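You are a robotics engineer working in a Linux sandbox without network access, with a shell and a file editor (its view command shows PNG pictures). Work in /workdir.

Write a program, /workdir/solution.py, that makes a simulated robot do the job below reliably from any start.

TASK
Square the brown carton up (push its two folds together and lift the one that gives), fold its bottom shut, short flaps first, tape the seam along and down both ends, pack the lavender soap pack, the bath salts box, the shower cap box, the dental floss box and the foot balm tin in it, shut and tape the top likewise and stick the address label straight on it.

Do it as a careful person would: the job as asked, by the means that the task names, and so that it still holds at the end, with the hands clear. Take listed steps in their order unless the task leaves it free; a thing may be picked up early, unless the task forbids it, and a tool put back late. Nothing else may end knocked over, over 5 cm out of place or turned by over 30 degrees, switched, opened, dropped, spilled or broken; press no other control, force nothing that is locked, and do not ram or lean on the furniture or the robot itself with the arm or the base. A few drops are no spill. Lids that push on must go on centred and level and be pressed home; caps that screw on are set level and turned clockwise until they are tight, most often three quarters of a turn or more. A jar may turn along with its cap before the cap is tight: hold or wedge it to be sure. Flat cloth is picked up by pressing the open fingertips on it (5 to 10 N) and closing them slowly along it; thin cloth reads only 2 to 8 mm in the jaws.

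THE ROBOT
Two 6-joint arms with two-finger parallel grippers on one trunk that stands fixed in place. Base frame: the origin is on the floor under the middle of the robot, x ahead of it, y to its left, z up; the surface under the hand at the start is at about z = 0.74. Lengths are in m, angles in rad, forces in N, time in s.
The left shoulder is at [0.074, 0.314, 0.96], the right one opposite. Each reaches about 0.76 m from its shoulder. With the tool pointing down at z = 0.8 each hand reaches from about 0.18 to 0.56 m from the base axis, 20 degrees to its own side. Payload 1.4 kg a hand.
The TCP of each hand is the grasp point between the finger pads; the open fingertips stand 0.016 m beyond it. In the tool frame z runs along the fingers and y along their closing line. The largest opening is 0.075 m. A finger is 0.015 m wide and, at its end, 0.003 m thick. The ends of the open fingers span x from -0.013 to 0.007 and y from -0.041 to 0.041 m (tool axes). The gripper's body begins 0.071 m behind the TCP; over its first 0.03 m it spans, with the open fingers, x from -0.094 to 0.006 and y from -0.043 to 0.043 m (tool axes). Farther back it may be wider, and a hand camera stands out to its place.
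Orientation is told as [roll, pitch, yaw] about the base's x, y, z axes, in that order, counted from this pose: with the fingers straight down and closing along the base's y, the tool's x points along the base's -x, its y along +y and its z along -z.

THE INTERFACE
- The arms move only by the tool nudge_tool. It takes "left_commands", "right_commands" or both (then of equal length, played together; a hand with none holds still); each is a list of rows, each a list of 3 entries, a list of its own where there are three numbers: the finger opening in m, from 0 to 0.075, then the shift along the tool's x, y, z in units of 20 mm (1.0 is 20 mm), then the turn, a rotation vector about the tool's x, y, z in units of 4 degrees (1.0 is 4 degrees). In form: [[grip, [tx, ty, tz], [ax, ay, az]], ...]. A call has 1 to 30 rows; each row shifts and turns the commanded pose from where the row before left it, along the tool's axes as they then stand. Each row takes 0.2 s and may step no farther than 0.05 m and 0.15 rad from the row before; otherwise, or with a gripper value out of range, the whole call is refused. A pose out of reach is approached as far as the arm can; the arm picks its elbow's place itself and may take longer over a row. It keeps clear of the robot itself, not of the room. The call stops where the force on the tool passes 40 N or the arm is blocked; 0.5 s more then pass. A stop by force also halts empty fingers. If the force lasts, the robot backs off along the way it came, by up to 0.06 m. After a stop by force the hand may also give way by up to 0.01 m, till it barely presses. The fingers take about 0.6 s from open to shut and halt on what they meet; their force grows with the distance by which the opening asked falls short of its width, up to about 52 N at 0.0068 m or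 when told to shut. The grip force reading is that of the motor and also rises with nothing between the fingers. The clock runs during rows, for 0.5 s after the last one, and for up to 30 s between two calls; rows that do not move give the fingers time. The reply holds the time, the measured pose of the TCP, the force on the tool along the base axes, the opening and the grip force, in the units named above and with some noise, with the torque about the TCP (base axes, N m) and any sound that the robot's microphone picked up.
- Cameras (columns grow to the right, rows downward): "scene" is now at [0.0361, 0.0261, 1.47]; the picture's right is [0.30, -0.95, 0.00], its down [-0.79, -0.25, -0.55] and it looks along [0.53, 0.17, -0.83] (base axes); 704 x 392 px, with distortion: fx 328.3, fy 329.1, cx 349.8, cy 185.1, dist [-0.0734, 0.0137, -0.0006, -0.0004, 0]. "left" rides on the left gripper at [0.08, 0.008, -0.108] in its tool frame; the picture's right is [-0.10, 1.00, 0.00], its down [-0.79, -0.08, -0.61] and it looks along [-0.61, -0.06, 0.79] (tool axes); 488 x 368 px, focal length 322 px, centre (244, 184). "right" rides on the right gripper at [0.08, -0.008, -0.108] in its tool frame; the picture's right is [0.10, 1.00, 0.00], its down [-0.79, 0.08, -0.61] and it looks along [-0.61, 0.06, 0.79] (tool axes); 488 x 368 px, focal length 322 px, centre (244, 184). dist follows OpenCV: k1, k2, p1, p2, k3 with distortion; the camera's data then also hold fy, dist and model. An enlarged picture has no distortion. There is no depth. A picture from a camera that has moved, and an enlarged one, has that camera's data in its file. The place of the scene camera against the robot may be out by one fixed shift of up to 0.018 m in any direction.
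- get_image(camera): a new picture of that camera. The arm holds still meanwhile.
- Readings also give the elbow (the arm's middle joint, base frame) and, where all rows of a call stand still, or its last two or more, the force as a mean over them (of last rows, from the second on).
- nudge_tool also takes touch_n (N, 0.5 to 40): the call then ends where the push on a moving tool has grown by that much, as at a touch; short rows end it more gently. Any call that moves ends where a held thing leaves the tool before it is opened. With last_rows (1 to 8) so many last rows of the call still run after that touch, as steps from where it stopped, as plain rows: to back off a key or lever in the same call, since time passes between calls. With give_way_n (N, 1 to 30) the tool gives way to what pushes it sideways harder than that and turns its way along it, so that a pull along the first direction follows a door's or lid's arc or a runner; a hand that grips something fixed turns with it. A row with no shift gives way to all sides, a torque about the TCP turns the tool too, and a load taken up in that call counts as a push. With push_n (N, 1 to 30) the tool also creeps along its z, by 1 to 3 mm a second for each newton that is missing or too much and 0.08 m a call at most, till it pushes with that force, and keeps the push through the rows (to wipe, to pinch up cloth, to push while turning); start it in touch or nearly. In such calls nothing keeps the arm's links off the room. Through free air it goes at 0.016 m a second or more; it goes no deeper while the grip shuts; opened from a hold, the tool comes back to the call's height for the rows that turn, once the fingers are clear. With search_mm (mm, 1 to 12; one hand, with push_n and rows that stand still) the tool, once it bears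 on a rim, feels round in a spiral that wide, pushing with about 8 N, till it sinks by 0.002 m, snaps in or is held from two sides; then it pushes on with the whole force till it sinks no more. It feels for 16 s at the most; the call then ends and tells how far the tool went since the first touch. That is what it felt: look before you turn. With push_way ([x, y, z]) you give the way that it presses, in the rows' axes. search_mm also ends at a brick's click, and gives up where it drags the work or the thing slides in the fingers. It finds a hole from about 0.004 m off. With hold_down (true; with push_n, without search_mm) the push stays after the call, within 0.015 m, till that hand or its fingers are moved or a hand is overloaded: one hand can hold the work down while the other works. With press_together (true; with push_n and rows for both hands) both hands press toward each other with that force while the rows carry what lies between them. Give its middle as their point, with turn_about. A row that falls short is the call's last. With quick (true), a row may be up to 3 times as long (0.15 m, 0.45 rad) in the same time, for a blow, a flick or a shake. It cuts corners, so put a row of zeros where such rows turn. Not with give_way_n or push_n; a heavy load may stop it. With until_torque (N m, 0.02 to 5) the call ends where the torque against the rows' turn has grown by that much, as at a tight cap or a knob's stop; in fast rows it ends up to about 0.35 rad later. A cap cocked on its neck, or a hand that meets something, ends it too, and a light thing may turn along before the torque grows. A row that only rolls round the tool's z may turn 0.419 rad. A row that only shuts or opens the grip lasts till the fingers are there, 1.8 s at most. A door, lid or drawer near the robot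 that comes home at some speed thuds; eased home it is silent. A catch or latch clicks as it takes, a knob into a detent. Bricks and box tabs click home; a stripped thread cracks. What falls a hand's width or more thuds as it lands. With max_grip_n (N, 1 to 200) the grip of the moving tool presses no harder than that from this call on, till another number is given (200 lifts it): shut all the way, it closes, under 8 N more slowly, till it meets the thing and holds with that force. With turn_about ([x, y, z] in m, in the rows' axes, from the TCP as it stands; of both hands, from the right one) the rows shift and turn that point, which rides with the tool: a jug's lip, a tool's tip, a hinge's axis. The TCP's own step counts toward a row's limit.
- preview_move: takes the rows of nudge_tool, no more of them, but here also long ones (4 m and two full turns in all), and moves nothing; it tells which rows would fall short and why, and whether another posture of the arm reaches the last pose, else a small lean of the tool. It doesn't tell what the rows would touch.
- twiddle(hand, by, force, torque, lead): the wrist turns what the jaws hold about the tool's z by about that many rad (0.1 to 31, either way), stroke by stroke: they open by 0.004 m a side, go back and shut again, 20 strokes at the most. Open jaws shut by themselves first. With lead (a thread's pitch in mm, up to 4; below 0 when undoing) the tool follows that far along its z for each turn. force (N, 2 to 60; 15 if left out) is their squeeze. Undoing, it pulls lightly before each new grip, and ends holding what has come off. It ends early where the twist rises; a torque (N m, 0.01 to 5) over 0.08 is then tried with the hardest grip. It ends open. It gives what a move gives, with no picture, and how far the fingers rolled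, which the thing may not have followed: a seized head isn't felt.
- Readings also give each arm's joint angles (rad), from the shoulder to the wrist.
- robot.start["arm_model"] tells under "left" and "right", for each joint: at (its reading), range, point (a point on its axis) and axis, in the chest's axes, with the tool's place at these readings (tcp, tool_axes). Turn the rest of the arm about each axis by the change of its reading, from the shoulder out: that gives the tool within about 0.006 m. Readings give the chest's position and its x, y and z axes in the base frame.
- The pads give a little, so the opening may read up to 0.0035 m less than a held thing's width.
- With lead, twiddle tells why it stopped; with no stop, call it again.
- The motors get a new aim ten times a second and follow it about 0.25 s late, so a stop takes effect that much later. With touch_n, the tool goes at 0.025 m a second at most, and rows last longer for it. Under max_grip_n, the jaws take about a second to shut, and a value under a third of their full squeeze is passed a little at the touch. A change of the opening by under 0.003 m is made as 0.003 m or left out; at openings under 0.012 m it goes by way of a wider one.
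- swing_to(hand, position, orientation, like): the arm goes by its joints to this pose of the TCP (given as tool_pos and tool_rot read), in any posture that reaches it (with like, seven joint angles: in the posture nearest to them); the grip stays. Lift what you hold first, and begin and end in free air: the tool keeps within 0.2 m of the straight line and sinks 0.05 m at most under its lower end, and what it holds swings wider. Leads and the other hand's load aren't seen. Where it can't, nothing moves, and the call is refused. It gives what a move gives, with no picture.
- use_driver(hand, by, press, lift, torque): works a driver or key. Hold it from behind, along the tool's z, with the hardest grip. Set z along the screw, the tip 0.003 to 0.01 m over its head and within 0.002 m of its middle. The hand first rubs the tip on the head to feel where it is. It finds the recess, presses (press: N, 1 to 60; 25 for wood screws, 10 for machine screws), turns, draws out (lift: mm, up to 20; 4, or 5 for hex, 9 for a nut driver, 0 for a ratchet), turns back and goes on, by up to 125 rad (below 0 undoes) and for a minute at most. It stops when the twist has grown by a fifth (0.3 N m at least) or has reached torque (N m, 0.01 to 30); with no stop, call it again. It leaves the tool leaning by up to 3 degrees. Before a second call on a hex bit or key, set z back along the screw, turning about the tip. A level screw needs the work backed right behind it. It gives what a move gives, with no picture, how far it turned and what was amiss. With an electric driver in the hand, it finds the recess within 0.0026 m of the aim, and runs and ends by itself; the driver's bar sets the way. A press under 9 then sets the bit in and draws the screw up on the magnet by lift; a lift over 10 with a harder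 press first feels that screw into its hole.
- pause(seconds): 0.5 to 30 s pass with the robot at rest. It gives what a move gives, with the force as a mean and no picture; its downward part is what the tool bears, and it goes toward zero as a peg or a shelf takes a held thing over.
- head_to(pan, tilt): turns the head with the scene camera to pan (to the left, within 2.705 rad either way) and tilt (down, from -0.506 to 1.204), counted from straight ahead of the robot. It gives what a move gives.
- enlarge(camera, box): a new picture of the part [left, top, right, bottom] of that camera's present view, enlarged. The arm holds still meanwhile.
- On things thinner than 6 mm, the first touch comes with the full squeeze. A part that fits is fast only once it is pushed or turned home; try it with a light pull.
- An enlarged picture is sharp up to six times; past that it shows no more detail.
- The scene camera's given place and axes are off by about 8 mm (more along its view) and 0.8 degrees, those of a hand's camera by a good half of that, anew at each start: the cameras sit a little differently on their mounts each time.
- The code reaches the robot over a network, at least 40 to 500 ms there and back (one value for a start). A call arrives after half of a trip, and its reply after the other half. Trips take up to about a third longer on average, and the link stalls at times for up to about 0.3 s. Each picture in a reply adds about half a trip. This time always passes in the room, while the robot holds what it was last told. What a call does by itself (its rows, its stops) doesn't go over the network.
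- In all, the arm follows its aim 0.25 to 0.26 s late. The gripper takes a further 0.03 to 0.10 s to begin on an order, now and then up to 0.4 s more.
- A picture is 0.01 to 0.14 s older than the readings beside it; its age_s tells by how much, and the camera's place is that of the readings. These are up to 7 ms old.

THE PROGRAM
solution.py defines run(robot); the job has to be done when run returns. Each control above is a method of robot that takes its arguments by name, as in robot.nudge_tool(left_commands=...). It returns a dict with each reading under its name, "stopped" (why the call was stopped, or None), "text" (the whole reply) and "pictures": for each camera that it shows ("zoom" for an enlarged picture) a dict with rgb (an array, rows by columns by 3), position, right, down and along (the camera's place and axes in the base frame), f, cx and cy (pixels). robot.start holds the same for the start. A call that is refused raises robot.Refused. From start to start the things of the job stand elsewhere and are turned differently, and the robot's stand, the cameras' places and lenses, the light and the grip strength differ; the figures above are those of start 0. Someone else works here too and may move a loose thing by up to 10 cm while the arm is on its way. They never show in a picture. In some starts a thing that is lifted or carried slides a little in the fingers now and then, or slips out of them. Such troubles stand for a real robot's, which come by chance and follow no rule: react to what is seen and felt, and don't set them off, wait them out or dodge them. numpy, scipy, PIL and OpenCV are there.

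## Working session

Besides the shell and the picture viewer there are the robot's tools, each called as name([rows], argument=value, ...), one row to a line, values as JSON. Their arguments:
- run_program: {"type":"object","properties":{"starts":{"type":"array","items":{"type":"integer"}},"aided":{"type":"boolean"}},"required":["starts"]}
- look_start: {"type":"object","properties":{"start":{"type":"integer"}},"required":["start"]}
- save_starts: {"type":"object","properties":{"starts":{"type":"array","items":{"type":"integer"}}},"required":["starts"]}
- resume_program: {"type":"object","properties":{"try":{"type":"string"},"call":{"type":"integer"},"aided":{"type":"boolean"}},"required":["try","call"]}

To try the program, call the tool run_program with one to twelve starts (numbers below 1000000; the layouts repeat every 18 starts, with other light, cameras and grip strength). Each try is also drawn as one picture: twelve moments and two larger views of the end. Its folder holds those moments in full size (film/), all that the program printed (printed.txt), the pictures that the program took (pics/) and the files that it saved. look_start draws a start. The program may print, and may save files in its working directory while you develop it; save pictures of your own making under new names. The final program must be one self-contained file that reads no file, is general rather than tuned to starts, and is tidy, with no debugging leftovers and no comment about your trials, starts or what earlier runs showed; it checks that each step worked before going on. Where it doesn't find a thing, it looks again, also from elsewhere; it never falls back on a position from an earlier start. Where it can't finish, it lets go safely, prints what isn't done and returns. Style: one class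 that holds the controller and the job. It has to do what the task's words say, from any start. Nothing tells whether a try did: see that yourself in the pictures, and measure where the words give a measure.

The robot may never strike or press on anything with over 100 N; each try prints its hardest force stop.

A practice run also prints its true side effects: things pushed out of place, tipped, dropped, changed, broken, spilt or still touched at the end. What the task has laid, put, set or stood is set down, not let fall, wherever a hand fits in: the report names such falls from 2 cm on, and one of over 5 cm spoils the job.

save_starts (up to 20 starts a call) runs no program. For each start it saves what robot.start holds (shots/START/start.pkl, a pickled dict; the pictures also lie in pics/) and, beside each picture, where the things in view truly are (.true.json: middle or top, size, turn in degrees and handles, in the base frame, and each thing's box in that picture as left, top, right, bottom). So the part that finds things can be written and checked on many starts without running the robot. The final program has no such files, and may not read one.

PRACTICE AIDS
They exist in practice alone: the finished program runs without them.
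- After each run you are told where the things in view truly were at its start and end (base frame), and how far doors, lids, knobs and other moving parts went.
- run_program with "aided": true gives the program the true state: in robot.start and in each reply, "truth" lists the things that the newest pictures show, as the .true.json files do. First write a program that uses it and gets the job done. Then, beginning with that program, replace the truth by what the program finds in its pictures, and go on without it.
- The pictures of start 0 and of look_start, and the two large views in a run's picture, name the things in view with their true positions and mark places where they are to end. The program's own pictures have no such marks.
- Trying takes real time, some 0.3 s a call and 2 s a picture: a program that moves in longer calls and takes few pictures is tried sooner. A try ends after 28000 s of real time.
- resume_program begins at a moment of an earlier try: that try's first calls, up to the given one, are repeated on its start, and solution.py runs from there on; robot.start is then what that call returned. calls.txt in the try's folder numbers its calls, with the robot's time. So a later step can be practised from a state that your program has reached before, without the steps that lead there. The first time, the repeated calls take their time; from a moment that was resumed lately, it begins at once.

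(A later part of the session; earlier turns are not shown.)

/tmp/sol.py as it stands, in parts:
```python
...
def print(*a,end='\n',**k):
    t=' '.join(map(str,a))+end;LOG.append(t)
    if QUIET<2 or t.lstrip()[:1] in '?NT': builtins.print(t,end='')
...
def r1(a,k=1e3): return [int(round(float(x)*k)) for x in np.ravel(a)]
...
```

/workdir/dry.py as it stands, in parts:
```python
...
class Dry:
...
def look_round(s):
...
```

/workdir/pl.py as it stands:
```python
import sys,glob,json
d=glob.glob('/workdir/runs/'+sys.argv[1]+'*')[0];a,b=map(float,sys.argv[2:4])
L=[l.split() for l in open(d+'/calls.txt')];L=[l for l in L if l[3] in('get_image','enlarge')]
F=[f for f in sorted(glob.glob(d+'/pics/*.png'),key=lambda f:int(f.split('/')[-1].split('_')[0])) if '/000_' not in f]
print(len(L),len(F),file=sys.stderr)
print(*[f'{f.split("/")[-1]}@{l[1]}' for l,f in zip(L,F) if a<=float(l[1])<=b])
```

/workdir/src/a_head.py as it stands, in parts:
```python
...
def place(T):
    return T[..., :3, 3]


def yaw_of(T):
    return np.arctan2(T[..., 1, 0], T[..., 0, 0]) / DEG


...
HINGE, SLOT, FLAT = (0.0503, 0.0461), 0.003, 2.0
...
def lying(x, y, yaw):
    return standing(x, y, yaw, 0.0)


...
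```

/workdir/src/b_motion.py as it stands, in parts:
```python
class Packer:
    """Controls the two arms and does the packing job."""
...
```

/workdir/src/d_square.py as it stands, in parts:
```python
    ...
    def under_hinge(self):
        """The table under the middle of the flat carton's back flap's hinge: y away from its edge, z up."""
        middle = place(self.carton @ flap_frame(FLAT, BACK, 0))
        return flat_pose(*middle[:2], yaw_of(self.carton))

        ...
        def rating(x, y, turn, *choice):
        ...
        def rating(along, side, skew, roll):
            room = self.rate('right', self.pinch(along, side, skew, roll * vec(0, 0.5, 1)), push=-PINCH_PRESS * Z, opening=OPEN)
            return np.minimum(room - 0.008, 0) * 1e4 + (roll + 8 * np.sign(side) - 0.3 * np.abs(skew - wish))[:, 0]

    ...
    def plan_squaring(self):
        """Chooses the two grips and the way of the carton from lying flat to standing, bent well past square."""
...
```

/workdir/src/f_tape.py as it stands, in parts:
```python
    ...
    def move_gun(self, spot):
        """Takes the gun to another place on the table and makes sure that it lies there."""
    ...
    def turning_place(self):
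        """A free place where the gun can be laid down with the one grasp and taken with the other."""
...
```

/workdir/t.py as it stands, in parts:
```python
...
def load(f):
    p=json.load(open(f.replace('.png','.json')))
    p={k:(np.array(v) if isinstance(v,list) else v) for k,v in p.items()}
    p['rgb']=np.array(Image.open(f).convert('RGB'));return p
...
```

```bash
cd /workdir && cat src/e_move.py
```

```text
    # ---------------------------------------------------------------- moving the carton between both hands

    def is_shut(self):
        return self.flaps[UPPER, ::2].min() > 75

    def hull(self):
        """The block that holds the carton, in the carton's frame."""
        corners = corners_of(carton_panels(self.shear, self.flaps))
        return block(corners.min(0), corners.max(0))

    def standing_room(self, cartons, more=()):
        """The room that the standing carton and its upper flaps have at some poses."""
        middle, half = block((-0.114, -0.079, -0.126), (0.114, 0.079, 0.05))
        flaps = corners_of(placed(cartons, carton_panels(self.shear, self.flaps)[4:8]))
        return np.minimum(self.berth(cartons @ middle, half, more), self.free_space(flaps) - 0.01)

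    def best_place(self, rating, ranges, enough, period):
        """The x, y and yaw at which the carton stands best for a step, as near as can be to where it is."""
        near, now = self.carton, yaw_of(self.carton)

        def anywhere(x, y, yaw, *choice):
            carton = flat_pose(x, y, yaw, near[2, 3])
            away = np.hypot(x - near[0, 3], y - near[1, 3]) + 0.002 * np.abs(yaw - now)
            room = self.standing_room(carton, placed(self.homes['gun'], GUN_BLOCKS))
            return np.minimum(rating(carton, *choice), room) - 0.005 * away[:, 0]

        spot, rate = self.search(anywhere, [(0.28, 0.52), (-0.28, 0.15), (now - period / 2, now + period / 2)] + ranges, enough)
        print('!there', np.round(spot, 3), r1([rate]))
        return spot[:3], rate

    def arrange(self, rating, ranges, enough, period=180):
        """The best numbers for a step, as rating(carton, *numbers) judges. Where need be, the carton is moved first."""
        for attempt in range(5):
            choice, rate = self.search(lambda *choice: rating(self.carton, *choice), ranges, enough)
            print('!here', np.round(choice, 3), r1([rate]))
            if rate >= (-0.006 if self.is_shut() and not self.packed else enough):
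                return choice
            spot, better = self.best_place(rating, ranges, enough, period)
            if rate >= max(better - 0.001 - 0.002 * attempt, enough - 0.012):
                return choice
            if self.is_shut():
                self.slide(spot, period, 2 * HINGE[0] + CARD, (0.095, 0.055))
                self.look_over()
            else:
                self.drag(*spot, period)
        raise Trouble('there is no place on the table where the arms can work on the carton')

    def flap_hold(self, wall, along, side, skew):
        return flap_frame(self.shear, wall, self.flaps[UPPER, wall]) @ flap_grip(along, GRIP_DEPTH, side, skew)

    def glance(self, hand):
        """Lines a hand up with the carton by a picture of its own. The correction lasts till the hand travels on."""
        picture, spread = self.hand_picture(hand), np.r_[POSTURE_ERRORS, np.where(self.flaps[UPPER] < 75, 2, 0.01)]

        def flaps(x):
            return self.flaps + [x[6:], [0] * 4]

        def camera(picture, x):
            return self.camera_of(picture, {hand: self.errors[hand] + np.r_[x[:6], np.zeros(6)]})

        first = np.r_[self.rough_errors([picture], POSTURE_ERRORS), np.zeros(4)]
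        x, (share,) = self.fit_outline([picture], lambda x: placed(self.carton, carton_panels(self.shear, flaps(x))),
                                       np.zeros(10), spread, (14, 10, 6, 4, 3), camera, first)
        print('!glance', hand, r1((apply(forward(hand, self.aim[hand] + x[:6]), Z * .04) - apply(self.aimed(hand), Z * .04)) @ self.aimed(hand)[:3, :3]), r1(x[6:], 1), r1([np.linalg.norm(x / spread) / 10, share], 100))
        if share < 0.4:
            self.confirm()
            return
        self.flaps = flaps(x)
        self.read_flaps({**picture, 'pose': camera(picture, x)}, 12)
        self.trim(hand, self.trims[hand] + x[:6])

    def flap_opening(self):
        """How wide the fingers open to take a long flap. Two that are bent in leave little room between them."""
        return 0.04 if self.flaps[UPPER, ::2].sum() < 70 else 0.024

    def flap_room(self, wall, along, side, skew):
        """How far the open hand stays from the carton on its way to a grip on a flap."""
        balls = hand_balls(self.flap_opening())
        centres = apply(self.flap_hold(wall, along, side, skew) @ off_flap(skew, vec(0, 0.017, 0.034, 0.05)), balls[:, :3])
        return np.min([(block_distance(panel, centres) - balls[:, 3]).min((-1, -2))
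                       for panel in carton_panels(self.shear, self.flaps)[:8]], 0)

    def take_flap(self, hand, hold, skew=0):
        """Grips a flap at a hold that is given in the carton's frame."""
        self.travel(hand, self.carton @ hold @ off_flap(skew), self.flap_opening())
        self.glance(hand)
        self.follow(hand, self.carton @ hold @ off_flap(skew, vec(0.047, 0.043, 0.037, 0.029, 0.019, 0.008, 0)))
        self.grip(hand, 0, max_grip_n=200)
        self.check_flap(hand)

    def has_flap(self, hand):
        self.rep('flap',0)
        return 0.001 < self.state[hand + '_grip_width'] < 0.008

    def check_flap(self, hand):
        if not self.has_flap(hand):
            raise Trouble('the flap is not between the fingers')

    def leave_flap(self, hand, skew=0, distance=0.048):
        self.grip(hand, 0.024)
        self.move(hand, self.aimed(hand) @ off_flap(skew, distance), 0.012)

    def dragging_rates(self, cartons, most):
        """The room that each of the grips for dragging has on a way of the carton, where it is known to have that at most."""
        panels, rates = carton_panels(self.shear, self.flaps)[:8], np.where(most > -0.006, 0.0, -1)
        for (hand, wall), row in zip(DRAGGERS, rates):
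            poses, some = cartons @ self.flap_hold(wall, *DRAG_GRIPS.T[..., None]), row == 0
            row[some] = np.minimum(inverse(hand, poses[some])[1].min(-1), 0)
            if (some := row == 0).any():
                others = placed(cartons, panels[4:4 + wall] + panels[5 + wall:])
                row[some] = np.minimum(self.rate(hand, poses[some], (), opening=0.004, other=False, more=others),
                                       self.rate(hand, poses[some, -1:] @ off_flap(DRAG_GRIPS[some, 2:]), (), opening=0.036, other=False))
        return np.minimum(np.minimum(rates, 0.008) - 0.003 * np.abs(DRAG_GRIPS[:, 0]), most)

    def plan_dragging(self, x, y, yaw, period):
        """The first leg and its grip, on the shortest way over some random stops to near a place and turn."""
        height = self.carton[2, 3]
        goals = vec(x, y, yaw + period * np.arange(60)) + np.linspace(0, (0.03, 0.04, 12), 60) * self.random.normal(size=(60, 3))
        stops = np.vstack([goals, self.random.uniform((0.3, -0.28, 0), (0.54, 0.15, 360), (900, 3))])
        stops = stops[self.standing_room(flat_pose(*stops.T[..., None], height)) > -0.004][:260]
        stops = np.vstack([(*self.carton[:2, 3], yaw_of(self.carton)), stops])
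        most = np.array([self.flap_room(wall, *DRAG_GRIPS.T[..., None]) + 0.002 for _, wall in DRAGGERS])
        rates = np.array([self.dragging_rates(flat_pose(*stop, height)[None], most) for stop in stops], np.float32)
        rooms = np.array([np.minimum(one, rates).max((1, 2)) for one in rates])
        legs, grips = wrap(stops - stops[:, None]), {}
        misses = np.hypot(*(stops[:, :2] - (x, y)).T) + 0.002 * np.abs(wrap(stops[:, 2] - yaw, period))

        def way(a, b, count):
            return flat_pose(*(stops[a] + np.linspace(0, legs[a, b], count)).T, height)

        for _ in range(400):
            costs = 1 + np.linalg.norm(legs * (2, 2, 0.002), axis=2) + 300 * np.maximum(0.006 - rooms, 0)
            totals, before = dijkstra(costs, indices=0, return_predecessors=True)
            path = [1 + (totals + 40 * misses)[1:].argmin()]
            while path[0]:
                path.insert(0, before[path[0]])
            unchecked = [leg for leg in zip(path, path[1:]) if leg not in grips]
            if not unchecked:
                break
            for a, b in unchecked:
                cartons = way(a, b, 8)[1:]
                grips[a, b] = self.dragging_rates(cartons, np.minimum(rates[a], rates[b]))
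                rooms[a, b] = min(grips[a, b].max(), self.standing_room(cartons) + 0.008)
        self.demand(rooms[0, path[1]], 'move the carton')
        dragger, grip = divmod(grips[0, path[1]].argmax(), len(DRAG_GRIPS))
        print('!drag', _, r1(rooms[path[:-1], path[1:]]), *DRAGGERS[dragger], np.round(DRAG_GRIPS[grip], 2), *[r1(stops[k] * (1, 1, .001)) for k in path[1:]], r1([misses[path[-1]]]))
        return way(0, path[1], max(14, int(abs(legs[0, path[1], 2]) / 5))), *DRAGGERS[dragger], DRAG_GRIPS[grip]

    def drag(self, *goal):
        """Takes the carton by a long flap and slides it toward a place and turn."""
        cartons, hand, wall, grip = self.plan_dragging(*goal)
        hold = self.flap_hold(wall, *grip)
        self.park(OTHER[hand])
        self.take_flap(hand, hold, grip[2])
        cartons = pose(np.linspace(place(self.carton - cartons[0]), 0, len(cartons))) @ cartons
        self.follow(hand, raised(cartons, 0.005) @ hold, push=0.5 * self.weight * Z)
        self.carton = cartons[-1]
        self.move(hand, raised(self.carton, -0.001) @ hold)
        self.leave_flap(hand, grip[2])
        self.look_over()

    def berth(self, T, half, more=()):
        """The room that a block has on its way (..., poses, 4, 4), less a margin: to the things and the table's edge."""
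        points = rim_of(T, half)
        small = corners_of([part for name in THINGS for part in self.room.get(name, ())] + list(more))
        gap = np.minimum(self.free_space(points), block_distance((T, half), small).min((-1, -2)))
        return np.minimum(gap - 0.012, self.on_table(points).min((-1, -2)) + 0.01)

    def tipped(self, start, way, counts, end_x, end_y, turn):
        """The carton's poses through a quarter turn about its short axis, close over the table."""
        (middle, half), x, y = self.hull(), start[..., 0, 3], start[..., 1, 3]
        keys = [(x, y, 0, 0, 0)] * 2 + [((x + end_x) / 2, (y + end_y) / 2, turn / 2, 45, 0.012), (end_x, end_y, turn, 90, 0)]
        x, y, yaw, roll, lift = glide(keys, counts)
        carton = flat_pose(x, y, yaw) @ pose(R=start[..., :3, :3]) @ spun(Y, way * roll)
        return raised(carton, TABLE + lift - corners_of([(carton @ middle, half)])[..., 2].min(-1))

    def tipping_rate(self, hand, hold, cartons, skew=0, other=False):
        """The room for a hand that tips the carton. Where given, the other hand's joints count at the start."""
        (middle, half), poses = self.hull(), cartons @ hold
        ends = poses[:, ::4] @ off_flap(skew)
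        rooms = [self.rate(hand, poses, (), opening=0.004, other=False, more=placed(cartons, carton_panels(90.0)[:4])),
                 self.rate(hand, ends, (), opening=0.036, other=False),
                 self.berth(cartons[:, 1:] @ middle, half) - 0.005]
        if other is not False:
            rooms.append(self.rate(hand, joined(poses[:, :1], poses[:, :1], ends[:, :1]), (), opening=0.036, other=other))
        return np.min(rooms, 0)

    def upright_rate(self, hand, wall, start, way, mate, along, side, skew, *end):
        """How well a hand takes the carton, which stands on its end, over from its mate's pose and tips it upright."""
        cartons, mates = self.tipped(start, way, (1, 2, 2), *end), mate @ moved(0, 0, vec(0, -0.06, 0))
        room = self.tipping_rate(hand, self.flap_hold(wall, along, side, skew), cartons, skew, inverse(OTHER[hand], mates)[0])
        room = np.minimum(room, self.flap_room(wall, along, side, skew) + 0.004)
        return np.minimum(room, 0.012) + 0.1 * self.packing_rate(cartons[:, -1:])

    def tip_over(self, hand, hold, way, end):
        """Turns the carton, which a hand holds by a flap, through a quarter turn and sets it down."""
        cartons = self.tipped(self.carton, way, (1, 9, 9), *end)
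        self.stands = [cartons[-1], self.carton]
        self.load[hand] = np.r_[self.weight * 0.7 * Z, place(inv(hold))]
        self.follow(hand, raised(cartons, 0.003) @ hold)
        self.load[hand], self.carton = None, cartons[-1]
        self.move(hand, raised(self.carton, -0.001) @ hold, 0.002)
        self.check_flap(hand)

    def press_on(self, hand, hold):
        self.move(hand, hold, 0.008)
        self.follow(hand, [hold] * 3, push=np.outer(vec(0.3, 0.7, 1), -HOLD_DOWN * Z))

    def ease_off(self, hand):
        """Ends a push and draws the fingers off along their own length, so that the card does not come along."""
        hold = self.aimed(hand)
        self.follow(hand, [hold, hold] + list(hold @ moved(0, 0, vec(-0.005, -0.011, -0.018))) + [lifted(hold)])

    def hold_down(self, hand, mates, push):
        """Presses a hand on the taped top, clear of the other hand's poses and ready to bear that hand's push."""
        top = self.carton @ spun(X, 180) @ moved(0, 0, HINGE[0] + CARD / 2)
        mate, near = inverse(OTHER[hand], mates)[0], apply(inv(top), place(mates[-1]))
        mate[1] += bend_for(OTHER[hand], mate[1], push)

        def rating(x, y, azimuth, tilt, spin):
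            hold = pressing(top, x, y, azimuth, tilt, spin)
            room = self.rate(hand, joined(hold, hold, lifted(hold)), push=-HOLD_DOWN * Z - push, opening=HOLD_OPENING,
                             other=mate, more=self.panels()[:4])
            return np.minimum(room, 0.015) - (5e-5 * tilt + 0.02 * np.abs(x - near[0] / 2) + 0.1 * np.abs(y - 0.7 * near[1]))[:, 0]

        choice, rate = self.search(rating, [(-0.08, 0.08), (-0.055, 0.055), (-180, 180), (0, 55), (-180, 180)], 0.005)
        print('!hold', np.round(choice, 2), r1([rate]))
        self.demand(rate + 0.01, 'hold the carton down')
        self.travel(hand, lifted(pressing(top, *choice)), HOLD_OPENING)
        self.press_on(hand, pressing(top, *choice))

    def corner_rate(self, hand, carton, wall, end):
        """The room for a hand that comes to the end of a lower long flap. The carton's z points down."""
        poses = carton @ moved(end * (1 - wall) * vec(0, 0.045), 0, 0) @ corner_grip(wall, end, 0.03, 50)
        return self.rate(hand, poses, ('table',), other=False, more=[(PLATE[0], PLATE[1] + 0.006)])

    def plan_turning(self):
        """The hand, the wall, the corner and the numbers with which the carton is best stood on an end wall."""
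        def best(hand, wall, end, next_wall):
            def rating(height, tilt, *choice):
                hold, way = corner_grip(wall, end, height, tilt), end * (1 - wall)
                cartons = self.tipped(self.carton, way, (1, 2, 2), *choice[:3])
                entry = self.carton @ moved(0.045 * way, 0, 0) @ hold
                return np.min([self.tipping_rate(hand, hold, cartons) + 0.004, self.rate(hand, entry, other=False, more=[(PLATE[0], PLATE[1] + 0.006)]),
                               self.upright_rate(OTHER[hand], next_wall, cartons[:, -1:], way, cartons[:, -1:] @ hold,
                                                 *choice[3:])], 0)

            choice, rate = self.search(rating, [(0.022, 0.033), (46, 58)] + TIPPING_RANGES[3:] + TIPPING_RANGES, 0.004)
            return rate, hand, wall, end, choice

        options = [best(hand, wall, end, next_wall) for hand in HANDS for wall in (FRONT, BACK) for end in (-1, 1)
                   if self.corner_rate(hand, self.carton, wall, end) > -0.015
                   for next_wall in (FRONT, BACK)]
        return max(options, key=lambda option: option[0], default=[-1, 'left', 0, 0, 0])

    def stand_on_end(self):
        """One hand holds the carton down; the other reaches in at a lower long flap's end, tips it by that and keeps hold."""
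        rate, hand, wall, end, choice = self.plan_turning()
        print('!end', r1([rate]), hand, wall, end, np.round(choice, 2))
        self.demand(rate, 'turn the carton over')
        hold, outward = corner_grip(wall, end, *choice[:2]), (self.carton @ wall_frame(90.0, wall))[:3, 0] * end
        gaps, mate = np.linspace(0.045, 0, 10), OTHER[hand]
        entry, pushes = pose(np.outer(gaps, outward)), np.outer(np.clip(1 - gaps / 0.025, 0, 1), -(3.5 + self.failures % 3) * outward)
        self.travel(hand, entry[0] @ self.carton @ hold, 0.028)
        self.hold_down(mate, entry[[0, -1, -1]] @ self.carton @ hold, pushes[-1])
        self.glance(hand)
        self.play({hand: self.steps(hand, entry @ self.carton @ hold, push=pushes),
                   mate: self.steps(mate, [self.aimed(mate)] * len(gaps), push=-pushes - HOLD_DOWN * Z)})
        self.follow(hand, [self.aimed(hand)] * 2, 0, push=pushes[-1], max_grip_n=200)
        self.play({hand: self.steps(hand, [self.aimed(hand)]), mate: self.steps(mate, [self.aimed(mate)], push=-HOLD_DOWN * Z)})
        if not self.has_flap(hand):
            self.follow(hand, entry[::-1] @ self.aimed(hand), 0.012)
        self.ease_off(mate)
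        self.park(mate)
        self.check_flap(hand)
        self.tip_over(hand, hold, end * (1 - wall), choice[2:5])
        return hand

    def stand_upright(self, holder):
        """Takes the carton, which stands on its end, over from the hand that may still hold it, and tips it upright."""
        way = np.sign(self.carton[2, 0])

        def best(hand, wall):
            choice, rate = self.search(lambda *choice: self.upright_rate(hand, wall, self.carton, way, self.aimed(OTHER[hand]), *choice),
                                       TIPPING_RANGES, 0.004)
            return rate, hand, wall, choice

        for attempt in range(4):
            self.survey([self.scene_picture(place(self.carton), 0.24)], (0.012, 0.012, 0), (1, 1, 5), 0, [[3, 8] * 2, [0] * 4],
                        (30, 20, 12, 6, 3, 3))
            options = [best(hand, wall) for hand in HANDS if hand != holder for wall in (FRONT, BACK)]
            rate, hand, wall, choice = max(options, key=lambda option: option[0])
            print('!upright', r1([rate]), hand, wall, np.round(choice, 2))
            hold = self.flap_hold(wall, *choice[:3])
            with suppress(Trouble):
                self.take_flap(hand, hold, choice[2])
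                break
            print('?handover')
            self.leave_flap(hand, choice[2])
            self.park(hand)
        if holder:
            self.leave_flap(holder, 0, 0.07)
            self.park(holder)
        self.check_flap(hand)
        self.tip_over(hand, hold, way, choice[3:])
        self.leave_flap(hand, choice[2])

    def change_ends(self):
        self.carton, self.shear, self.flaps = self.carton @ spun(Y, 180), 90.0, np.array([[0.0] * 4, [90.0] * 4])

    def can_turn(self):
        """Tells whether the carton could be turned over from where it stands, once its bottom is shut."""
        present = self.carton, self.shear, self.flaps
        self.change_ends()
        rate = self.plan_turning()[0]
        print('!canturn', r1([rate]))
        self.carton, self.shear, self.flaps = present
        return rate > 0.001

    def turn_over(self):
        """Turns the carton onto its taped bottom in two quarter turns, from however it stands by now."""
        if self.is_shut():
            self.change_ends()
        for self.carton in self.stands:
            with suppress(Trouble):
                self.look_over(2, 0)
                break
        holder = self.stand_on_end() if self.carton[2, 2] < -0.5 else None
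        if self.carton[2, 2] < 0.5:
            self.stand_upright(holder)
        self.carton = flat_pose(*self.carton[:2, 3], yaw_of(self.carton), TABLE + HINGE[0] + CARD / 2)
        self.look_over(5)
```

```bash
cd /workdir && cat src/f_tape.py; cat > /tmp/show_lay.py <<'E'
import pickle,glob,numpy as np
for i in range(18):
    try: d=pickle.load(open(f'/workdir/lay/{i}.pkl','rb'))
    except Exception: print(i,'none');continue
    y=lambda T:round(np.degrees(np.arctan2(T[1,0],T[0,0])))
    print(i,'table',np.round(d['table'][:2,3],2),y(d['table']),{n[:4]:(*np.round(T[:2,3],2).tolist(),y(T)) for n,T in d['things'].items()})
E
python3 /tmp/show_lay.py | grep -E '^(6|17|2) '
```

```text
    # ---------------------------------------------------------------- carrying things

    def take(self, hand, name, grasp, opening):
        """Comes down on a thing that lies on the table, grips it and lifts it."""
        self.travel(hand, lifted(self.things[name] @ grasp, HOVER), opening)
        if not self.still_there(name, hand):
            raise Trouble(f'the {name} has been moved')
        goal = self.things[name] @ grasp
        self.follow(hand, lifted(goal, HOVER * vec(1, 0.8, 0.6, 0.4, 0.22, 0.1, 0.03, 0)))
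        self.grip(hand, 0, max_grip_n=GOODS_GRIP if name in GOODS else 200)
        self.carried[hand] = name, grasp, max(self.state[hand + '_grip_width'], 0.017)
        self.check_grip(hand)
        self.homes.setdefault(name, self.things[name])
        del self.room[name]
        self.held[hand] = balls_of(grasp, self.sizes.get(name))
        self.load[hand] = np.r_[Z, 0, 0, 0] if name in GOODS else np.r_[3.4 * Z, apply(inv(grasp), (0.02, 0, 0.028))]
        self.move(hand, raised(goal, 0.08), 0.015)
        self.check_grip(hand)

    def holding(self, hand):
        name, _, width = self.carried[hand]
        return width - (0.012 if name in GOODS else 0.002) < self.state[hand + '_grip_width'] < (0.072 if name in GOODS else 0.026)

    def check_grip(self, hand):
        if not self.holding(hand):
            raise Trouble(f'the {self.carried[hand][0]} is not between the fingers')

    def release(self, hand, opening):
        self.grip(hand, opening)
        self.carried[hand] = self.held[hand] = self.load[hand] = None

    def lay(self, hand, spot):
        """Sets what the hand carries down on the table."""
        name, grasp, _ = self.carried[hand]
        self.travel(hand, raised(spot @ grasp, 0.05))
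        self.move(hand, raised(spot @ grasp, 0.002), 0.01)
        self.load[hand] = None
        self.move(hand, spot @ grasp)
        self.check_grip(hand)
        self.release(hand, min(self.state[hand + '_grip_width'] + 0.038, OPEN))
        self.put(name, spot)
        self.move(hand, raised(spot @ grasp, 0.08))

    # ---------------------------------------------------------------- the tape gun

    def carrying_rate(self, spot, along, tilt):
        ways = joined(*(around(T @ carrying(along, tilt)) for T in (self.things['gun'], spot)))
        room = self.rate('right', ways, ('tips', 'gun'), opening=0.06, other=False)
        return np.minimum(room, 0.018) - (0.1 * np.abs(along + 0.062) + 1e-4 * np.abs(tilt - 20))[:, 0]

    def move_gun(self, spot):
        """Takes the gun to another place on the table and makes sure that it lies there."""
        choice, rate = self.search(lambda *choice: self.carrying_rate(spot, *choice), CARRYING_RANGES)
        print('!carry', np.round(choice, 3), r1([rate]))
        self.take('right', 'gun', carrying(*choice), 0.06)
        self.lay('right', spot)
        self.park('right')
        change = inv(spot) @ self.find('gun')
        if np.linalg.norm(place(change)) > 0.025 or abs(yaw_of(change)) > 12:
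            raise Trouble('the tape gun does not lie where it should')

    def turning_place(self):
        """A free place where the gun can be laid down with the one grasp and taken with the other."""
        carton, = placed(self.carton, [self.hull()])

        def rating(x, y, yaw, *choice):
            spot = flat_pose(x, y, yaw)
            points = apply(spot, GUN_BALLS[:, :3])
            room = np.min([self.rate('right', around(spot @ TAPING), ('tips', 'gun'), opening=0.06, other=False),
                           self.free_space(points, ('gun',)) - 0.02, self.on_table(points).min((-1, -2)) - 0.02,
                           block_distance(carton, points).min((-1, -2)) - 0.02], 0)
            return np.minimum(room, 0.018) + self.carrying_rate(spot, *choice) - 0.05 * points[..., 1].max((-1, -2))

        choice, rate = self.search(rating, [(0.25, 0.65), (-0.7, -0.25), (-130, 130)] + CARRYING_RANGES, 0.05)
        print('!park', np.round(choice, 3), r1([rate]))
        return flat_pose(*choice[:3])

    def taping_poses(self, carton, press_x, press_tilt, hold_x, azimuth, tilt, spin):
        """The seam, and where the left hand first presses the flaps shut and later holds the carton down."""
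        seam = seam_of(carton)
        return seam, pressing(seam, press_x, 0, 0, press_tilt), pressing(seam, hold_x, 0.052, azimuth, tilt, spin)

    def taping_rate(self, shunned, carton, first, second, change_x, third, fourth, last, *left):
        seam, press, hold = self.taping_poses(carton, *left)
        box = [block((-0.1135, -0.0785, -0.2), (0.1135, 0.0785, 0), seam)]
        keys = [(0.15, -TAIL, first)] * 2 + [(ROLLED, 0.02, first), (0.105, 0.012, second), (change_x, 0.012, third),
                                             (-0.1135, 0.012, fourth), (-ROLLED, -LAST_TAIL, last),
                                             (-ROLLED - 0.015, -LAST_TAIL, CUTTING)]
        gun = gun_at(seam, *glide(keys, (1, 1, 1, 2, 3, 1, 2))) @ TAPING
        presses, holds = raised(press, vec(0, 0.08)), joined(hold, lifted(hold))
        options = dict(ignore=('gun',), opening=HANDLE_WIDTH, held=balls_of(TAPING))
        holding = inverse('left', holds)[0]
        room = np.min([self.rate('left', joined(presses, holds), ('tips', 'gun'), -SHUTTING * Z, opening=0.05,
                                 other=False, more=box),
                       self.rate('right', gun[:, :5], other=inverse('left', press)[0], **options),
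                       self.rate('right', gun[:, 4:5], other=holding[:, 1:], **options),
                       self.rate('right', gun[:, 4:], other=holding[:, :1], **options),
                       self.rate('right', gun[:, 7:9], push=roller_push(seam, vec(-2, ALONG_WALL), vec(-ALONG_TOP, -2)), other=False,
                                 **options)], 0)
        pushes = roller_push(seam, vec(0, -6, -3, 0, 0, 0, 0, -2, 6, 6, 0), vec(0, 0, -6, -8, -8, -8, -8, -8, -2, 0, 0))
        room = np.min([room, commanded_gap(press, -SHUTTING * Z, gun[:, :5], pushes[..., :5, :]) - 0.018,
                       commanded_gap(hold, -HOLD_DOWN * Z, gun[:, 4:], pushes[..., 4:, :]) - 0.018], 0)
        if not self.packed:
            corners = [self.corner_rate('right', carton @ spun(Y, 180), wall, end) for wall in (FRONT, BACK) for end in (-1, 1)]
            room = np.minimum(room, np.max(corners, 0) + 0.004)
        awkward = 0.2 * np.maximum(0.43 - carton[..., 0, 3], 0) + 5e-4 * np.maximum(np.abs(wrap(yaw_of(carton) + 47, 180)) - 18, 0)
        for other in shunned:
            away = np.linalg.norm(place(carton - other), axis=-1) + 0.005 * np.abs(wrap(yaw_of(carton) - yaw_of(other), 180))
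            awkward = awkward + 0.2 * np.maximum(0.1 - away, 0)
        return np.minimum(room, 0.016) - (awkward + 3e-5 * (left[1] + left[4] + np.abs(first - 92))
                                          + 1e-5 * (np.abs(first - second) + np.abs(second - third)))[:, 0]

    def roller(self, seam):
        return apply(inv(seam) @ self.tool('right') @ inv(TAPING), ROLLER)

    def roll(self, seam, point, pitch, push, steered):
        """Takes the roller on to a point in the seam's frame with a push. It is steered across the seam and one more way."""
        start, goal = self.rolling[:7], np.r_[point, push, pitch]
        stages = int(np.ceil(max(*np.abs(goal - start) / np.r_[[0.012] * 3, [1.5] * 3, 7], 1)))
        steered = Y + np.abs(steered)
        for stage in range(1, stages + 1):
            miss = self.rolling[:3] - self.roller(seam)
            trim = self.rolling[7:] * np.where(steered + (np.abs(push) < 2), 1, 0.75) + 0.6 * steered * np.clip(miss, -0.012, 0.012)
            aim = np.r_[start + (goal - start) * stage / stages, np.clip(trim, -0.04, 0.04)]
            values, self.rolling = np.linspace(self.rolling, aim, 4)[1:], aim
            poses = gun_at(seam @ pose(values[:, :3] + values[:, 7:]), 0, 0, values[:, 6]) @ TAPING
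            self.follow('right', poses, 0, roller_push(seam, values[:, 3], values[:, 5]))
            self.sounds += [(sound, *self.roller(seam)[::2]) for sound in ('rip', 'snap') if sound in self.state['text']]
            self.rollrep(seam)

    def steer_from(self, point):
        """Takes a point as the one to which the roller is steered, without changing the command."""
        self.rolling[7:] += self.rolling[:3] - point
        self.rolling[:3] = point

    def roll_up(self, seam, pitch):
        """Rolls gently up the end wall till the roller sinks in at its edge, and lifts it over so that it cannot jump."""
        level = self.roller(seam)[0]
        for _ in range(16):
            x, _, z = self.roller(seam)
            if x < level - 0.003:
                self.steer_from(vec(x, 0, z))
                break
            self.roll(seam, self.rolling[:3] + 0.003 * Z, pitch, -GENTLY * X, Z)
        else:
            raise Trouble('the tape gun does not get up the wall')
        if x > level - 0.018:
            self.rolling[7] = 0
            self.roll(seam, (x, 0, z), pitch, 0 * X, Z)
            for x in (x, level - 0.019, level - 0.019):
                self.roll(seam, (x, 0, z + 0.008), pitch, 0 * X, X + Z)
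        self.roll(seam, (x, 0, ROLLER_RADIUS), pitch, -ALONG_TOP * Z, X)

    def roll_down(self, seam, pitch):
        """Rolls gently along the top till the roller has dropped round its end."""
        level = self.roller(seam)[2]
        for _ in range(20):
            sunk = level - self.roller(seam)[2]
            if sunk > 0.018:
                return self.steer_from(vec(-ROLLED, 0, level - sunk))
            step = -0.004 * X if sunk < 0.005 else vec(-0.002, 0, -0.003)
            self.roll(seam, self.rolling[:3] + step, pitch, 1.2 * X * (sunk > 0.011) - GENTLY * Z, X * (sunk < 0.005))
        raise Trouble('the tape gun does not get round the corner')

    def flap_left_open(self):
        """Tells whether the left hand's camera sees card where a long flap would be if it stood upright."""
        picture = self.hand_picture('left')
        beside = picture['clear'] * (cv2.dilate(silhouette(picture, self.panels()), np.ones((31, 31))) == 0)
        areas = [beside * (silhouette(picture, [flap]) > 0) for flap in placed(self.carton, carton_panels(90.0)[4:8:2])]
        print('!open', [(int(area.sum()), round(100 * (picture['card'] * area).sum() / (area.sum() + 500))) for area in areas])
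        return any((picture['card'] * area).sum() > 0.27 * (area.sum() + 500) for area in areas)

    def press_shut(self, left):
        """Presses both long flaps down, each with one fingertip of the left hand, and keeps them so."""
        for _ in range(3):
            self.travel('left', raised(self.taping_poses(self.carton, *left)[1], 0.08), OPEN)
            self.glance('left')
            press, rest = self.taping_poses(self.carton, *left)[1], self.flaps[UPPER, ::2].copy()
            if rest.min() < LEAST_CREASE:
                break
            hover = pose(0.048 * Z - self.carton[:3, 1] * FLAP / 2 * np.diff(np.sin(rest * DEG))) @ press
            self.move('left', hover, 0.01)
            self.play({'left': [self.steps('left', [between(hover, press, k)], OPEN - 0.041 * k,
                                           -Z * min(SHUTTING, 2 + 26 * k))[0] for k in np.linspace(0, 1, 14)]})
            self.flaps[UPPER, ::2] = 90
            share, = self.survey([self.scene_picture(place(self.carton), 0.22)], (0.008, 0.008, 0), (0, 0, 3))
            self.rep('shut',0)
            shut = share > 0.7 and self.state['left_grip_width'] < 0.0365 and (rest.min() > 48 or not self.flap_left_open())
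            self.flaps[UPPER, ::2] = rest.clip(52)
            if shut:
                return
            print('?press', share)
            self.follow('left', raised(self.aimed('left'), np.linspace(0, 0.09, 12)))
            self.look_over(8)
        raise Trouble('the long flaps do not go down together')

    def tape(self):
        """Shuts the long flaps and runs one strip of tape up the one end, along the seam and down the other."""
        for wall in (FRONT, BACK):
            if self.flaps[UPPER, wall] < LEAST_CREASE + 2:
                self.crease(wall)
        shunned = []
        while True:
            first, second, change_x, third, fourth, last, *left = self.arrange(partial(self.taping_rate, shunned), TAPING_RANGES, 0.005)
            if self.packed or len(shunned) > 2 or self.can_turn():
                break
            shunned.append(self.carton)
        self.park('left')
        self.take('right', 'gun', TAPING, 0.06)
        self.press_shut(left)
        seam, _, hold = self.taping_poses(self.carton, *left)
        self.travel('right', gun_at(seam, 0.15, -TAIL, first) @ TAPING)
        self.rolling, self.sounds = np.r_[0.15, 0, -TAIL, 0, 0, 0, first, 0, 0, 0], []
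        try:
            self.run_tape(seam, hold, second, change_x, third, fourth, last)
        finally:
            self.lift_gun(seam)
        self.ease_off('left')
        self.park('left')
        self.lay('right', self.things['gun'])
        self.look_over()
        if not (self.is_shut() and self.taped()):
            raise Trouble('the tape does not cover the seam')

    def taped(self):
        """Tells whether the tape was heard to run unbroken, and the whole seam is more deeply coloured than bare card."""
        seam = seam_of(self.carton)
        picture = self.scene_picture(place(seam), 0.16)
        points = vec(np.linspace(-0.1, 0.1, 21)[:, None], vec(-0.01, 0.01, -0.05, 0.05), 0)
        saturation = sample(colours(picture['rgb'])[1], project(picture, apply(seam, points)))
        print('!taped', r1(saturation[:, :2].min(1) / np.median(saturation[:, 2:]), 10))
        return ((saturation[:, :2] > 1.3 * np.median(saturation[:, 2:])).all()
                and any(sound == 'rip' and x < 0 and z < -0.02 for sound, x, z in self.sounds)
                and not any(sound == 'snap' and z > -0.03 for sound, x, z in self.sounds))

    def run_tape(self, seam, hold, second, change_x, third, fourth, last):
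        first, top, end = self.rolling[6], ROLLER_RADIUS * Z, vec(-ROLLED, 0, -LAST_TAIL)
        self.roll(seam, (ROLLED + 0.002, 0, -TAIL), first, 0 * X, X + Z)
        self.roll(seam, (ROLLED, 0, -TAIL), first, -ALONG_WALL * X, Z)
        self.roll(seam, (ROLLED, 0, -0.018), first, -ALONG_WALL * X, Z)
        if not self.sounds:
            raise Trouble('the tape does not take on the wall')
        self.roll(seam, (ROLLED, 0, -0.012), first, -GENTLY * X, Z)
        self.roll_up(seam, first)
        self.roll(seam, top + 0.08 * X, second, -ALONG_TOP * Z, X)
        self.roll(seam, top + change_x * X, third, -ALONG_TOP * Z, X)
        self.flaps[UPPER, ::2] = 90
        self.ease_off('left')
        self.travel('left', lifted(hold), HOLD_OPENING)
        self.press_on('left', hold)
        self.rep('hold',0)
        self.roll(seam, top - 0.08 * X, fourth, -ALONG_TOP * Z, X)
        self.roll(seam, top - 0.094 * X, fourth, -GENTLY * Z, X)
        self.roll_down(seam, fourth)
        self.roll(seam, self.rolling[:3] - 0.012 * Z, fourth, ALONG_WALL * X, Z)
        self.roll(seam, end, last, ALONG_WALL * X, Z)
        for pitch in np.arange(last + 6, CUTTING, 5):
            self.roll(seam, end, pitch, ALONG_WALL * X, Z)
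            if 'snap' in self.state['text']:
                break
        self.rep('cut',0)

    def lift_gun(self, seam):
        """Takes the roller off the carton, from wherever it has got to."""
        if not self.holding('right'):
            return
        (x, _, z), pitch = self.rolling[:3], self.rolling[6]
        self.roll(seam, (x, 0, z), pitch, 0 * X, Z)
        self.roll(seam, (x + 0.024 * np.sign(x), 0, z) if z < 0.008 else (x, 0, z + 0.02), pitch, 0 * X, Z)
        self.move('right', raised(self.aimed('right'), min(0.05 - z, 0.1)), 0.012)
2 none
6 none
17 none
```

```bash
cd /workdir && ls lay; cat > /tmp/d17.py <<'E'
import sys,runpy
src=open('/workdir/dry.py').read().split("args=[a for")[0]
exec(src)
def mk(i):
    d=Dry(i);p=Packer(d);p.look_round();return p
E
cat > /tmp/t1.py <<'E'
exec(open('/tmp/d17.py').read())
for i in (17,6):
    p=mk(i)
    print(i,'table',np.round(p.table[:2,3],2),round(yaw_of(p.table)))
    for n,T in p.things.items(): print('  ',n,np.round(T[:2,3],3),round(yaw_of(T)))
    print('carton',np.round(p.carton[:3,3],3),yaw_of(p.carton),place(p.under_hinge()))
E
python3 /tmp/t1.py; grep -n "FURNITURE\|^PLATE\|^MAST\|^GUARD" src/a_head.py; grep -n "def on_table" -A6 src/*.py; ls -d runs/*_start17 runs/*_start53 runs/*_start35 runs/*_start6 2>/dev/null
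```

```text
0.pkl
5.pkl
17 table [0.51 0.09] 0
   gun [ 0.43  -0.512] 0
   label [ 0.574 -0.249] 19
   lavender soap pack [0.288 0.191] -162
   bath salts box [0.364 0.092] -103
   shower cap box [0.446 0.114] -127
   dental floss box [0.268 0.339] 151
   foot balm tin [0.399 0.204] -50
   carton [ 0.316 -0.178] -97
carton [ 0.316 -0.178  0.746] -97.0 [ 0.2568 -0.2467  0.74  ]
6 table [ 0.47 -0.24] -45
   gun [-0.026 -0.576] -35
   label [ 0.251 -0.619] -45
   lavender soap pack [ 0.339 -0.041] 102
   bath salts box [ 0.385 -0.117] -140
   shower cap box [ 0.449 -0.18 ] -132
   dental floss box [ 0.518 -0.11 ] 18
   foot balm tin [0.419 0.04 ] -81
   carton [ 0.224 -0.345] -135
carton [ 0.224 -0.345  0.746] -135.0 [ 0.1349 -0.3625  0.74  ]
259:PLATE, MAST = block((-0.2, -0.41, 0.855), (0.15, 0.41, 0.895)), block((-0.1, -0.05, 0.89), (0.05, 0.05, 1.55))
261:GUARDS = np.array([(-0.025, 0, -0.05, 0.094), (0.086, 0, -0.117, 0.045)])
262:GUARDED = [block((-0.2, -0.418, 0.792), (0.151, 0.418, 0.852))] + [block((0.015, y - 0.045, 0.85), (0.105, y + 0.045, 0.963))
512:FURNITURE = [block((0, 0, -0.1), (0.7, TABLE_LEFT, 1.5)), block((-0.06, 0.28, 0.3), (0, 0.46, 1.5)),
src/c_finding.py:28:    def on_table(self, points):
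src/c_finding.py-29-        """How far points lie within the table's open edges."""
src/c_finding.py-30-        x, y, _ = np.moveaxis(apply(inv(self.table), points), -1, 0)
src/c_finding.py-31-        return np.minimum(x - TABLE_FRONT, TABLE_LEFT - y)
src/c_finding.py-32-
src/c_finding.py-33-    def locate(self, name, picture, shape=None):
src/c_finding.py-34-        """The pose of a thing on the table, or None. Goods that have been gripped may have fallen onto another face."""
runs/101_start6
runs/102_start17
runs/102_start6
runs/109_start6
runs/110_start53
```

```bash
cd /workdir && cat > /tmp/t2.py <<'E'
exec(open('/tmp/d17.py').read())
import time
p=mk(17)
p.move_gun(p.turning_place())
orig=np.min
class Stop(Exception): pass
def run(x,y,yaw,flap):
    p.carton=lying(x,y,yaw);p.shear=FLAT;p.flaps=np.array([[0,0,flap,0],[0]*4],float)
    old=p.search
    def s(rating,ranges,enough=-np.inf):
        c,r=old(rating,ranges,enough)
        got=[]
        def m(a,*k,**kw):
            if isinstance(a,list) and len(a)==8: got.append([float(np.ravel(v)[0]) for v in a])
            return orig(a,*k,**kw)
        np.min=m; rating(*c[:,None,None]); np.min=orig
        print(x,y,yaw,flap,r1(got[-1]),np.round(c,2).tolist());raise Stop
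    p.search=s
    try: p.plan_squaring()
    except Stop: pass
    del p.search
for x,y,yaw in [(.38,-.15,-90),(.36,-.15,-90),(.38,-.15,-100),(.38,-.17,-80),(.34,-.17,-97)]:
  for f in (-23,-28): 
    t=time.time();run(x,y,yaw,f)
print(time.time()-t)
E
python3 /tmp/t2.py 2>&1 | grep -v '^!\|^~'; grep -n '!slide\|!pinch\|!plan\|? step 2' runs/110_start53/log.txt runs/102_start17/log.txt | cut -c1-220
```

```text
0.38 -0.15 -90 -28 [1, 1, 19, 25, 21, 30, 5, 11] [-0.08, 0.59, -30.0, 29.0, 0.07, 0.61, 18.33, 0.36, -0.11, -149.54, 49.12, 89.76, -68.71, -15.07, 12.28, 0.33, -0.05, 4.36]
0.36 -0.15 -90 -23 [-28, -20, 12, 6, 37, -21, -11, 47] [-0.07, 0.55, -30.0, 34.0, 0.08, 0.21, 21.84, 0.38, -0.03, -150.0, 61.59, 78.26, -42.01, -11.88, 10.27, 0.37, -0.15, -5.64]
0.36 -0.15 -90 -28 [-19, -12, 13, 9, 46, 9, -5, -3] [-0.04, 0.44, -30.0, 29.0, 0.08, 0.99, 25.0, 0.3, -0.06, -150.0, 70.0, 83.83, -21.9, -60.41, 14.2, 0.32, -0.01, 19.55]
0.38 -0.15 -100 -23 [-13, -12, 5, 18, 9, 0, -9, 17] [-0.02, 1.0, -30.0, 34.0, 0.07, 0.93, 19.79, 0.3, -0.05, -148.47, 59.59, 90.0, -53.55, -70.95, 2.52, 0.32, -0.14, 28.48]
0.38 -0.15 -100 -28 [-6, -6, 16, 12, 37, 12, -3, -3] [-0.02, 0.98, -27.79, 29.0, 0.08, 0.73, 20.55, 0.35, -0.13, -149.53, 49.61, 82.53, -69.06, -6.95, 20.0, 0.32, -0.06, 7.27]
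0.38 -0.17 -80 -23 [5, 6, 14, 34, 48, 17, 22, 75] [-0.08, 0.87, 8.13, 34.0, 0.09, 0.97, 19.1, 0.37, -0.16, -148.11, 57.9, 89.56, -36.59, -30.32, 18.08, 0.38, -0.14, 35.93]
0.38 -0.17 -80 -28 [8, 8, 16, 31, 31, 45, 27, 30] [-0.02, 0.95, 23.67, 29.0, 0.07, 0.35, 14.51, 0.35, -0.15, -141.4, 61.12, 90.0, -29.3, -57.86, 17.72, 0.35, -0.12, 23.5]
0.34 -0.17 -97 -23 [-52, -28, 16, 22, 13, 16, -7, -1] [-0.02, 1.0, -30.0, 34.0, 0.09, 0.22, 13.18, 0.38, -0.14, -148.37, 40.65, 88.9, -37.4, -46.57, 15.05, 0.32, -0.03, 8.61]
0.34 -0.17 -97 -28 [-43, -28, -17, 2, -28, -34, -15, 15] [-0.02, 0.62, -30.0, 29.0, 0.05, 0.69, 19.07, 0.3, -0.08, -146.93, 55.43, 78.59, -7.04, -67.42, 2.53, 0.34, -0.19, 11.65]
6.030907154083252
runs/110_start53/log.txt:24:!slide [  0.38  -0.15   7.22  -0.    -0.    -0.16   0.    90.14   0.   -85.03   0.15   0.02 163.54   1.46  25.3 ] [8]
runs/110_start53/log.txt:27:!slide [  0.38  -0.15   1.74   0.    -0.    -0.14  -0.02 126.26   0.   -88.25   0.13  -0.04 132.42   0.   -85.43] [8]
runs/110_start53/log.txt:30:!pinch [44] [-1, 30, 53, 49]
runs/110_start53/log.txt:41:!plan [-85, 48, 325, -86, 323, -48] [1, 1] [-30, 34, 16, -149, 57, 81, -44, -18, 12, -13] [-11]
runs/110_start53/log.txt:42:? step 2 there is no room to square the carton up square_up:1591 plan_squaring:1534 demand:865
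runs/110_start53/log.txt:45:!slide [   0.38   -0.15   -2.44   -0.     -0.     -0.14   -0.03 -126.3     0.62 -107.78    0.13    0.    179.76    0.    -62.6 ] [8]
runs/110_start53/log.txt:48:!slide [ 0.38 -0.15 -0.62  0.   -0.   -0.14 -0.01 -7.01 23.01 31.38  0.15  0.02 87.74  0.   12.89] [7]
runs/110_start53/log.txt:51:!pinch [46] [-1, 30, 50, 93]
runs/110_start53/log.txt:60:!plan [-85, 53, 351, -131, 335, -68] [1, 1] [-30, 30, 22, -150, 51, 88, -67, -12, 20, 10] [0]
runs/102_start17/log.txt:24:!slide [   0.39   -0.15    6.84    0.     -0.     -0.15   -0.02  110.83    0.   -122.3     0.16    0.03  -59.71    0.7   127.34] [8]
runs/102_start17/log.txt:27:!slide [   0.39   -0.15    1.86    0.      0.     -0.15    0.03  116.91    0.65  -50.7     0.14   -0.03 -123.7     0.    124.07] [8]
runs/102_start17/log.txt:30:!pinch [47] [-1, 30, 52, 94]
runs/102_start17/log.txt:38:? step 2 the back flap has not come up square_up:1573 raise_flap:1456
runs/102_start17/log.txt:41:!slide [  0.38  -0.15  -0.47  -0.    -0.    -0.13  -0.03 -37.97   0.09  56.77   0.14   0.03 123.34   0.   -43.54] [8]
runs/102_start17/log.txt:44:!slide [   0.38   -0.15    0.82   -0.01   -0.01   -0.14   -0.04 -108.14    0.    135.9     0.12   -0.04  159.37    0.    -77.92] [8]
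runs/102_start17/log.txt:47:!pinch [55] [-1, 29, 51, 110]
runs/102_start17/log.txt:55:!plan [-85, 45, 371, -153, 351, -196] [0, 1] [-30, 36, -25, -115, 67, 73, -18, 0, 13, -2] [-16]
runs/102_start17/log.txt:56:? step 2 there is no room to square the carton up square_up:1575 plan_squaring:1518 demand:851
runs/102_start17/log.txt:59:!slide [   0.39   -0.15    0.11    0.     -0.01   -0.16   -0.03   48.91    0.    -10.02    0.14   -0.02 -174.2     0.    165.34] [8]
runs/102_start17/log.txt:62:!slide [  0.38  -0.15   0.06  -0.    -0.    -0.14   0.   -11.93   1.09  26.91   0.13   0.01  93.66   0.67  18.26] [8]
runs/102_start17/log.txt:65:!pinch [-2] [1, 0, 53, 111]
runs/102_start17/log.txt:73:!plan [-84, 68, 355, -102, 328, -88] [1, 1] [-30, 27, 20, -150, 47, 87, -68, -7, 18, 8] [1]
runs/102_start17/log.txt:553:!slide [  0.43  -0.1    2.93  -0.06   0.01  -0.08   0.04  21.12  22.1   36.66   0.09  -0.01 -57.83   0.7  157.47] [11]
```

```bash
cd /workdir && grep -n "FEEDER\|LABEL" src/a_head.py | cut -c1-220; sed -n 1,32p src/c_finding.py; ls runs/110_start53 runs/110_start53/film; python3 pl.py 110_start53 100 260 | head -30
```

```text
492:LABEL, LABEL_DEPTH, FEEDER_TOP = vec(0.114, 0.076), 0.014, 0.075
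493:FEEDER = [block((-0.034, -0.06, 0), (0.085, 0.06, FEEDER_TOP)), block((-0.057, -0.038, 0.07), (0, 0.038, FEEDER_TOP))]
495:LABELLING_RANGES = [(-80, 80), (-1, 1), (3, 30), (15, 50), (-1, 1)]
507:    return moved(LABEL_DEPTH - LABEL[0] / 2 - back, 0, height) @ spun(Y, pitch) @ tip
541:         'label': (0, 180, (1.25, 1.6, 2.1, 2.7), box_points(vec(*LABEL, 0)) + FEEDER_TOP * Z),
547:SHAPES = {'gun': GUN_BLOCKS, 'label': FEEDER}

    # ---------------------------------------------------------------- finding things

    def fit_room(self, picture):
        """The workplace's frame that fits the lines in a picture best, and how well (1 is perfect)."""
        logs = np.log(cv2.GaussianBlur(picture['rgb'], (0, 0), 1.2) + 4)
        signs = np.dstack([logs.mean(2) / 0.5, (logs[..., 0] - logs[..., 2]) / 0.1])
        signs[picture['clear'] < 1] = np.nan
        grid = np.arange(-1.2, 1.2, 0.005)
        plan = sample(signs, project(picture, vec(grid[:, None], grid, TABLE)), np.nan)
        points, outward, kinds = np.hstack([np.broadcast_arrays(np.linspace(a, b, count), 1j * (a - b) / abs(a - b), kind)
                                            for a, b, count, kind in TABLE_LINES])

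        def beside(x, y, yaw, gap):
            cells = (x + 1j * y + np.exp(1j * yaw * DEG) * (points + gap * outward)) / 0.005 + 240.5 + 240.5j
            return plan[(*(np.clip(part, 0, 479).astype(int) for part in (cells.real, cells.imag)), kinds.real.astype(int))]

        def rating(*frame, gaps=(0.006, 0.016)):
            steps = [beside(*frame, gap) - beside(*frame, -gap) for gap in gaps]
            return np.nan_to_num(np.clip(steps, -1, 1)).mean((0, -1))

        frames = vec(*np.meshgrid(np.arange(0.2, 0.8, 0.02), np.arange(-0.5, 0.5, 0.02), np.arange(-60, 61, 4)))
        rates = np.array([rating(*part.reshape(-1, 3).T[..., None], gaps=[0.02]) for part in frames])
        likely, leeway = frames.reshape(-1, 3)[np.argsort(-rates.ravel())[:4]], vec(0.03, 0.03, 5)
        frame, rate = max((self.search(rating, np.c_[one - leeway, one + leeway]) for one in likely), key=lambda fit: fit[1])
        return flat_pose(*frame), rate / max(np.isfinite(beside(*frame, 0.016) - beside(*frame, -0.016)).mean(), 0.65)

    def on_table(self, points):
        """How far points lie within the table's open edges."""
        x, y, _ = np.moveaxis(apply(inv(self.table), points), -1, 0)
        return np.minimum(x - TABLE_FRONT, TABLE_LEFT - y)

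runs/110_start53:
calls.txt
film
film.png
log.txt
pics
printed.txt
s1.pkl
s10.pkl
s11.pkl
s12.pkl
s13.pkl
s14.pkl
s15.pkl
s16.pkl
s17.pkl
s18.pkl
s19.pkl
s2.pkl
s3.pkl
s4.pkl
s5.pkl
s6.pkl
s7.pkl
s8.pkl
s9.pkl
solution.py

runs/110_start53/film:
00_0s.png
01_46s.png
02_96s.png
03_166s.png
04_260s.png
05_434s.png
06_643s.png
07_848s.png
08_1046s.png
09_1296s.png
10_1603s.png
11_1880s.png
078_right.png@102.7 083_zoom.png@110.2 084_zoom.png@110.5 097_zoom.png@141.4 098_zoom.png@141.7 111_zoom.png@167.2 112_zoom.png@167.4 114_right.png@171.2 126_zoom.png@189.3 127_zoom.png@196.4 131_zoom.png@198.9 132_zoom.png@199.1 144_zoom.png@225.3 145_zoom.png@225.5 157_zoom.png@251.1 158_zoom.png@251.4 160_right.png@255.2164 164
```

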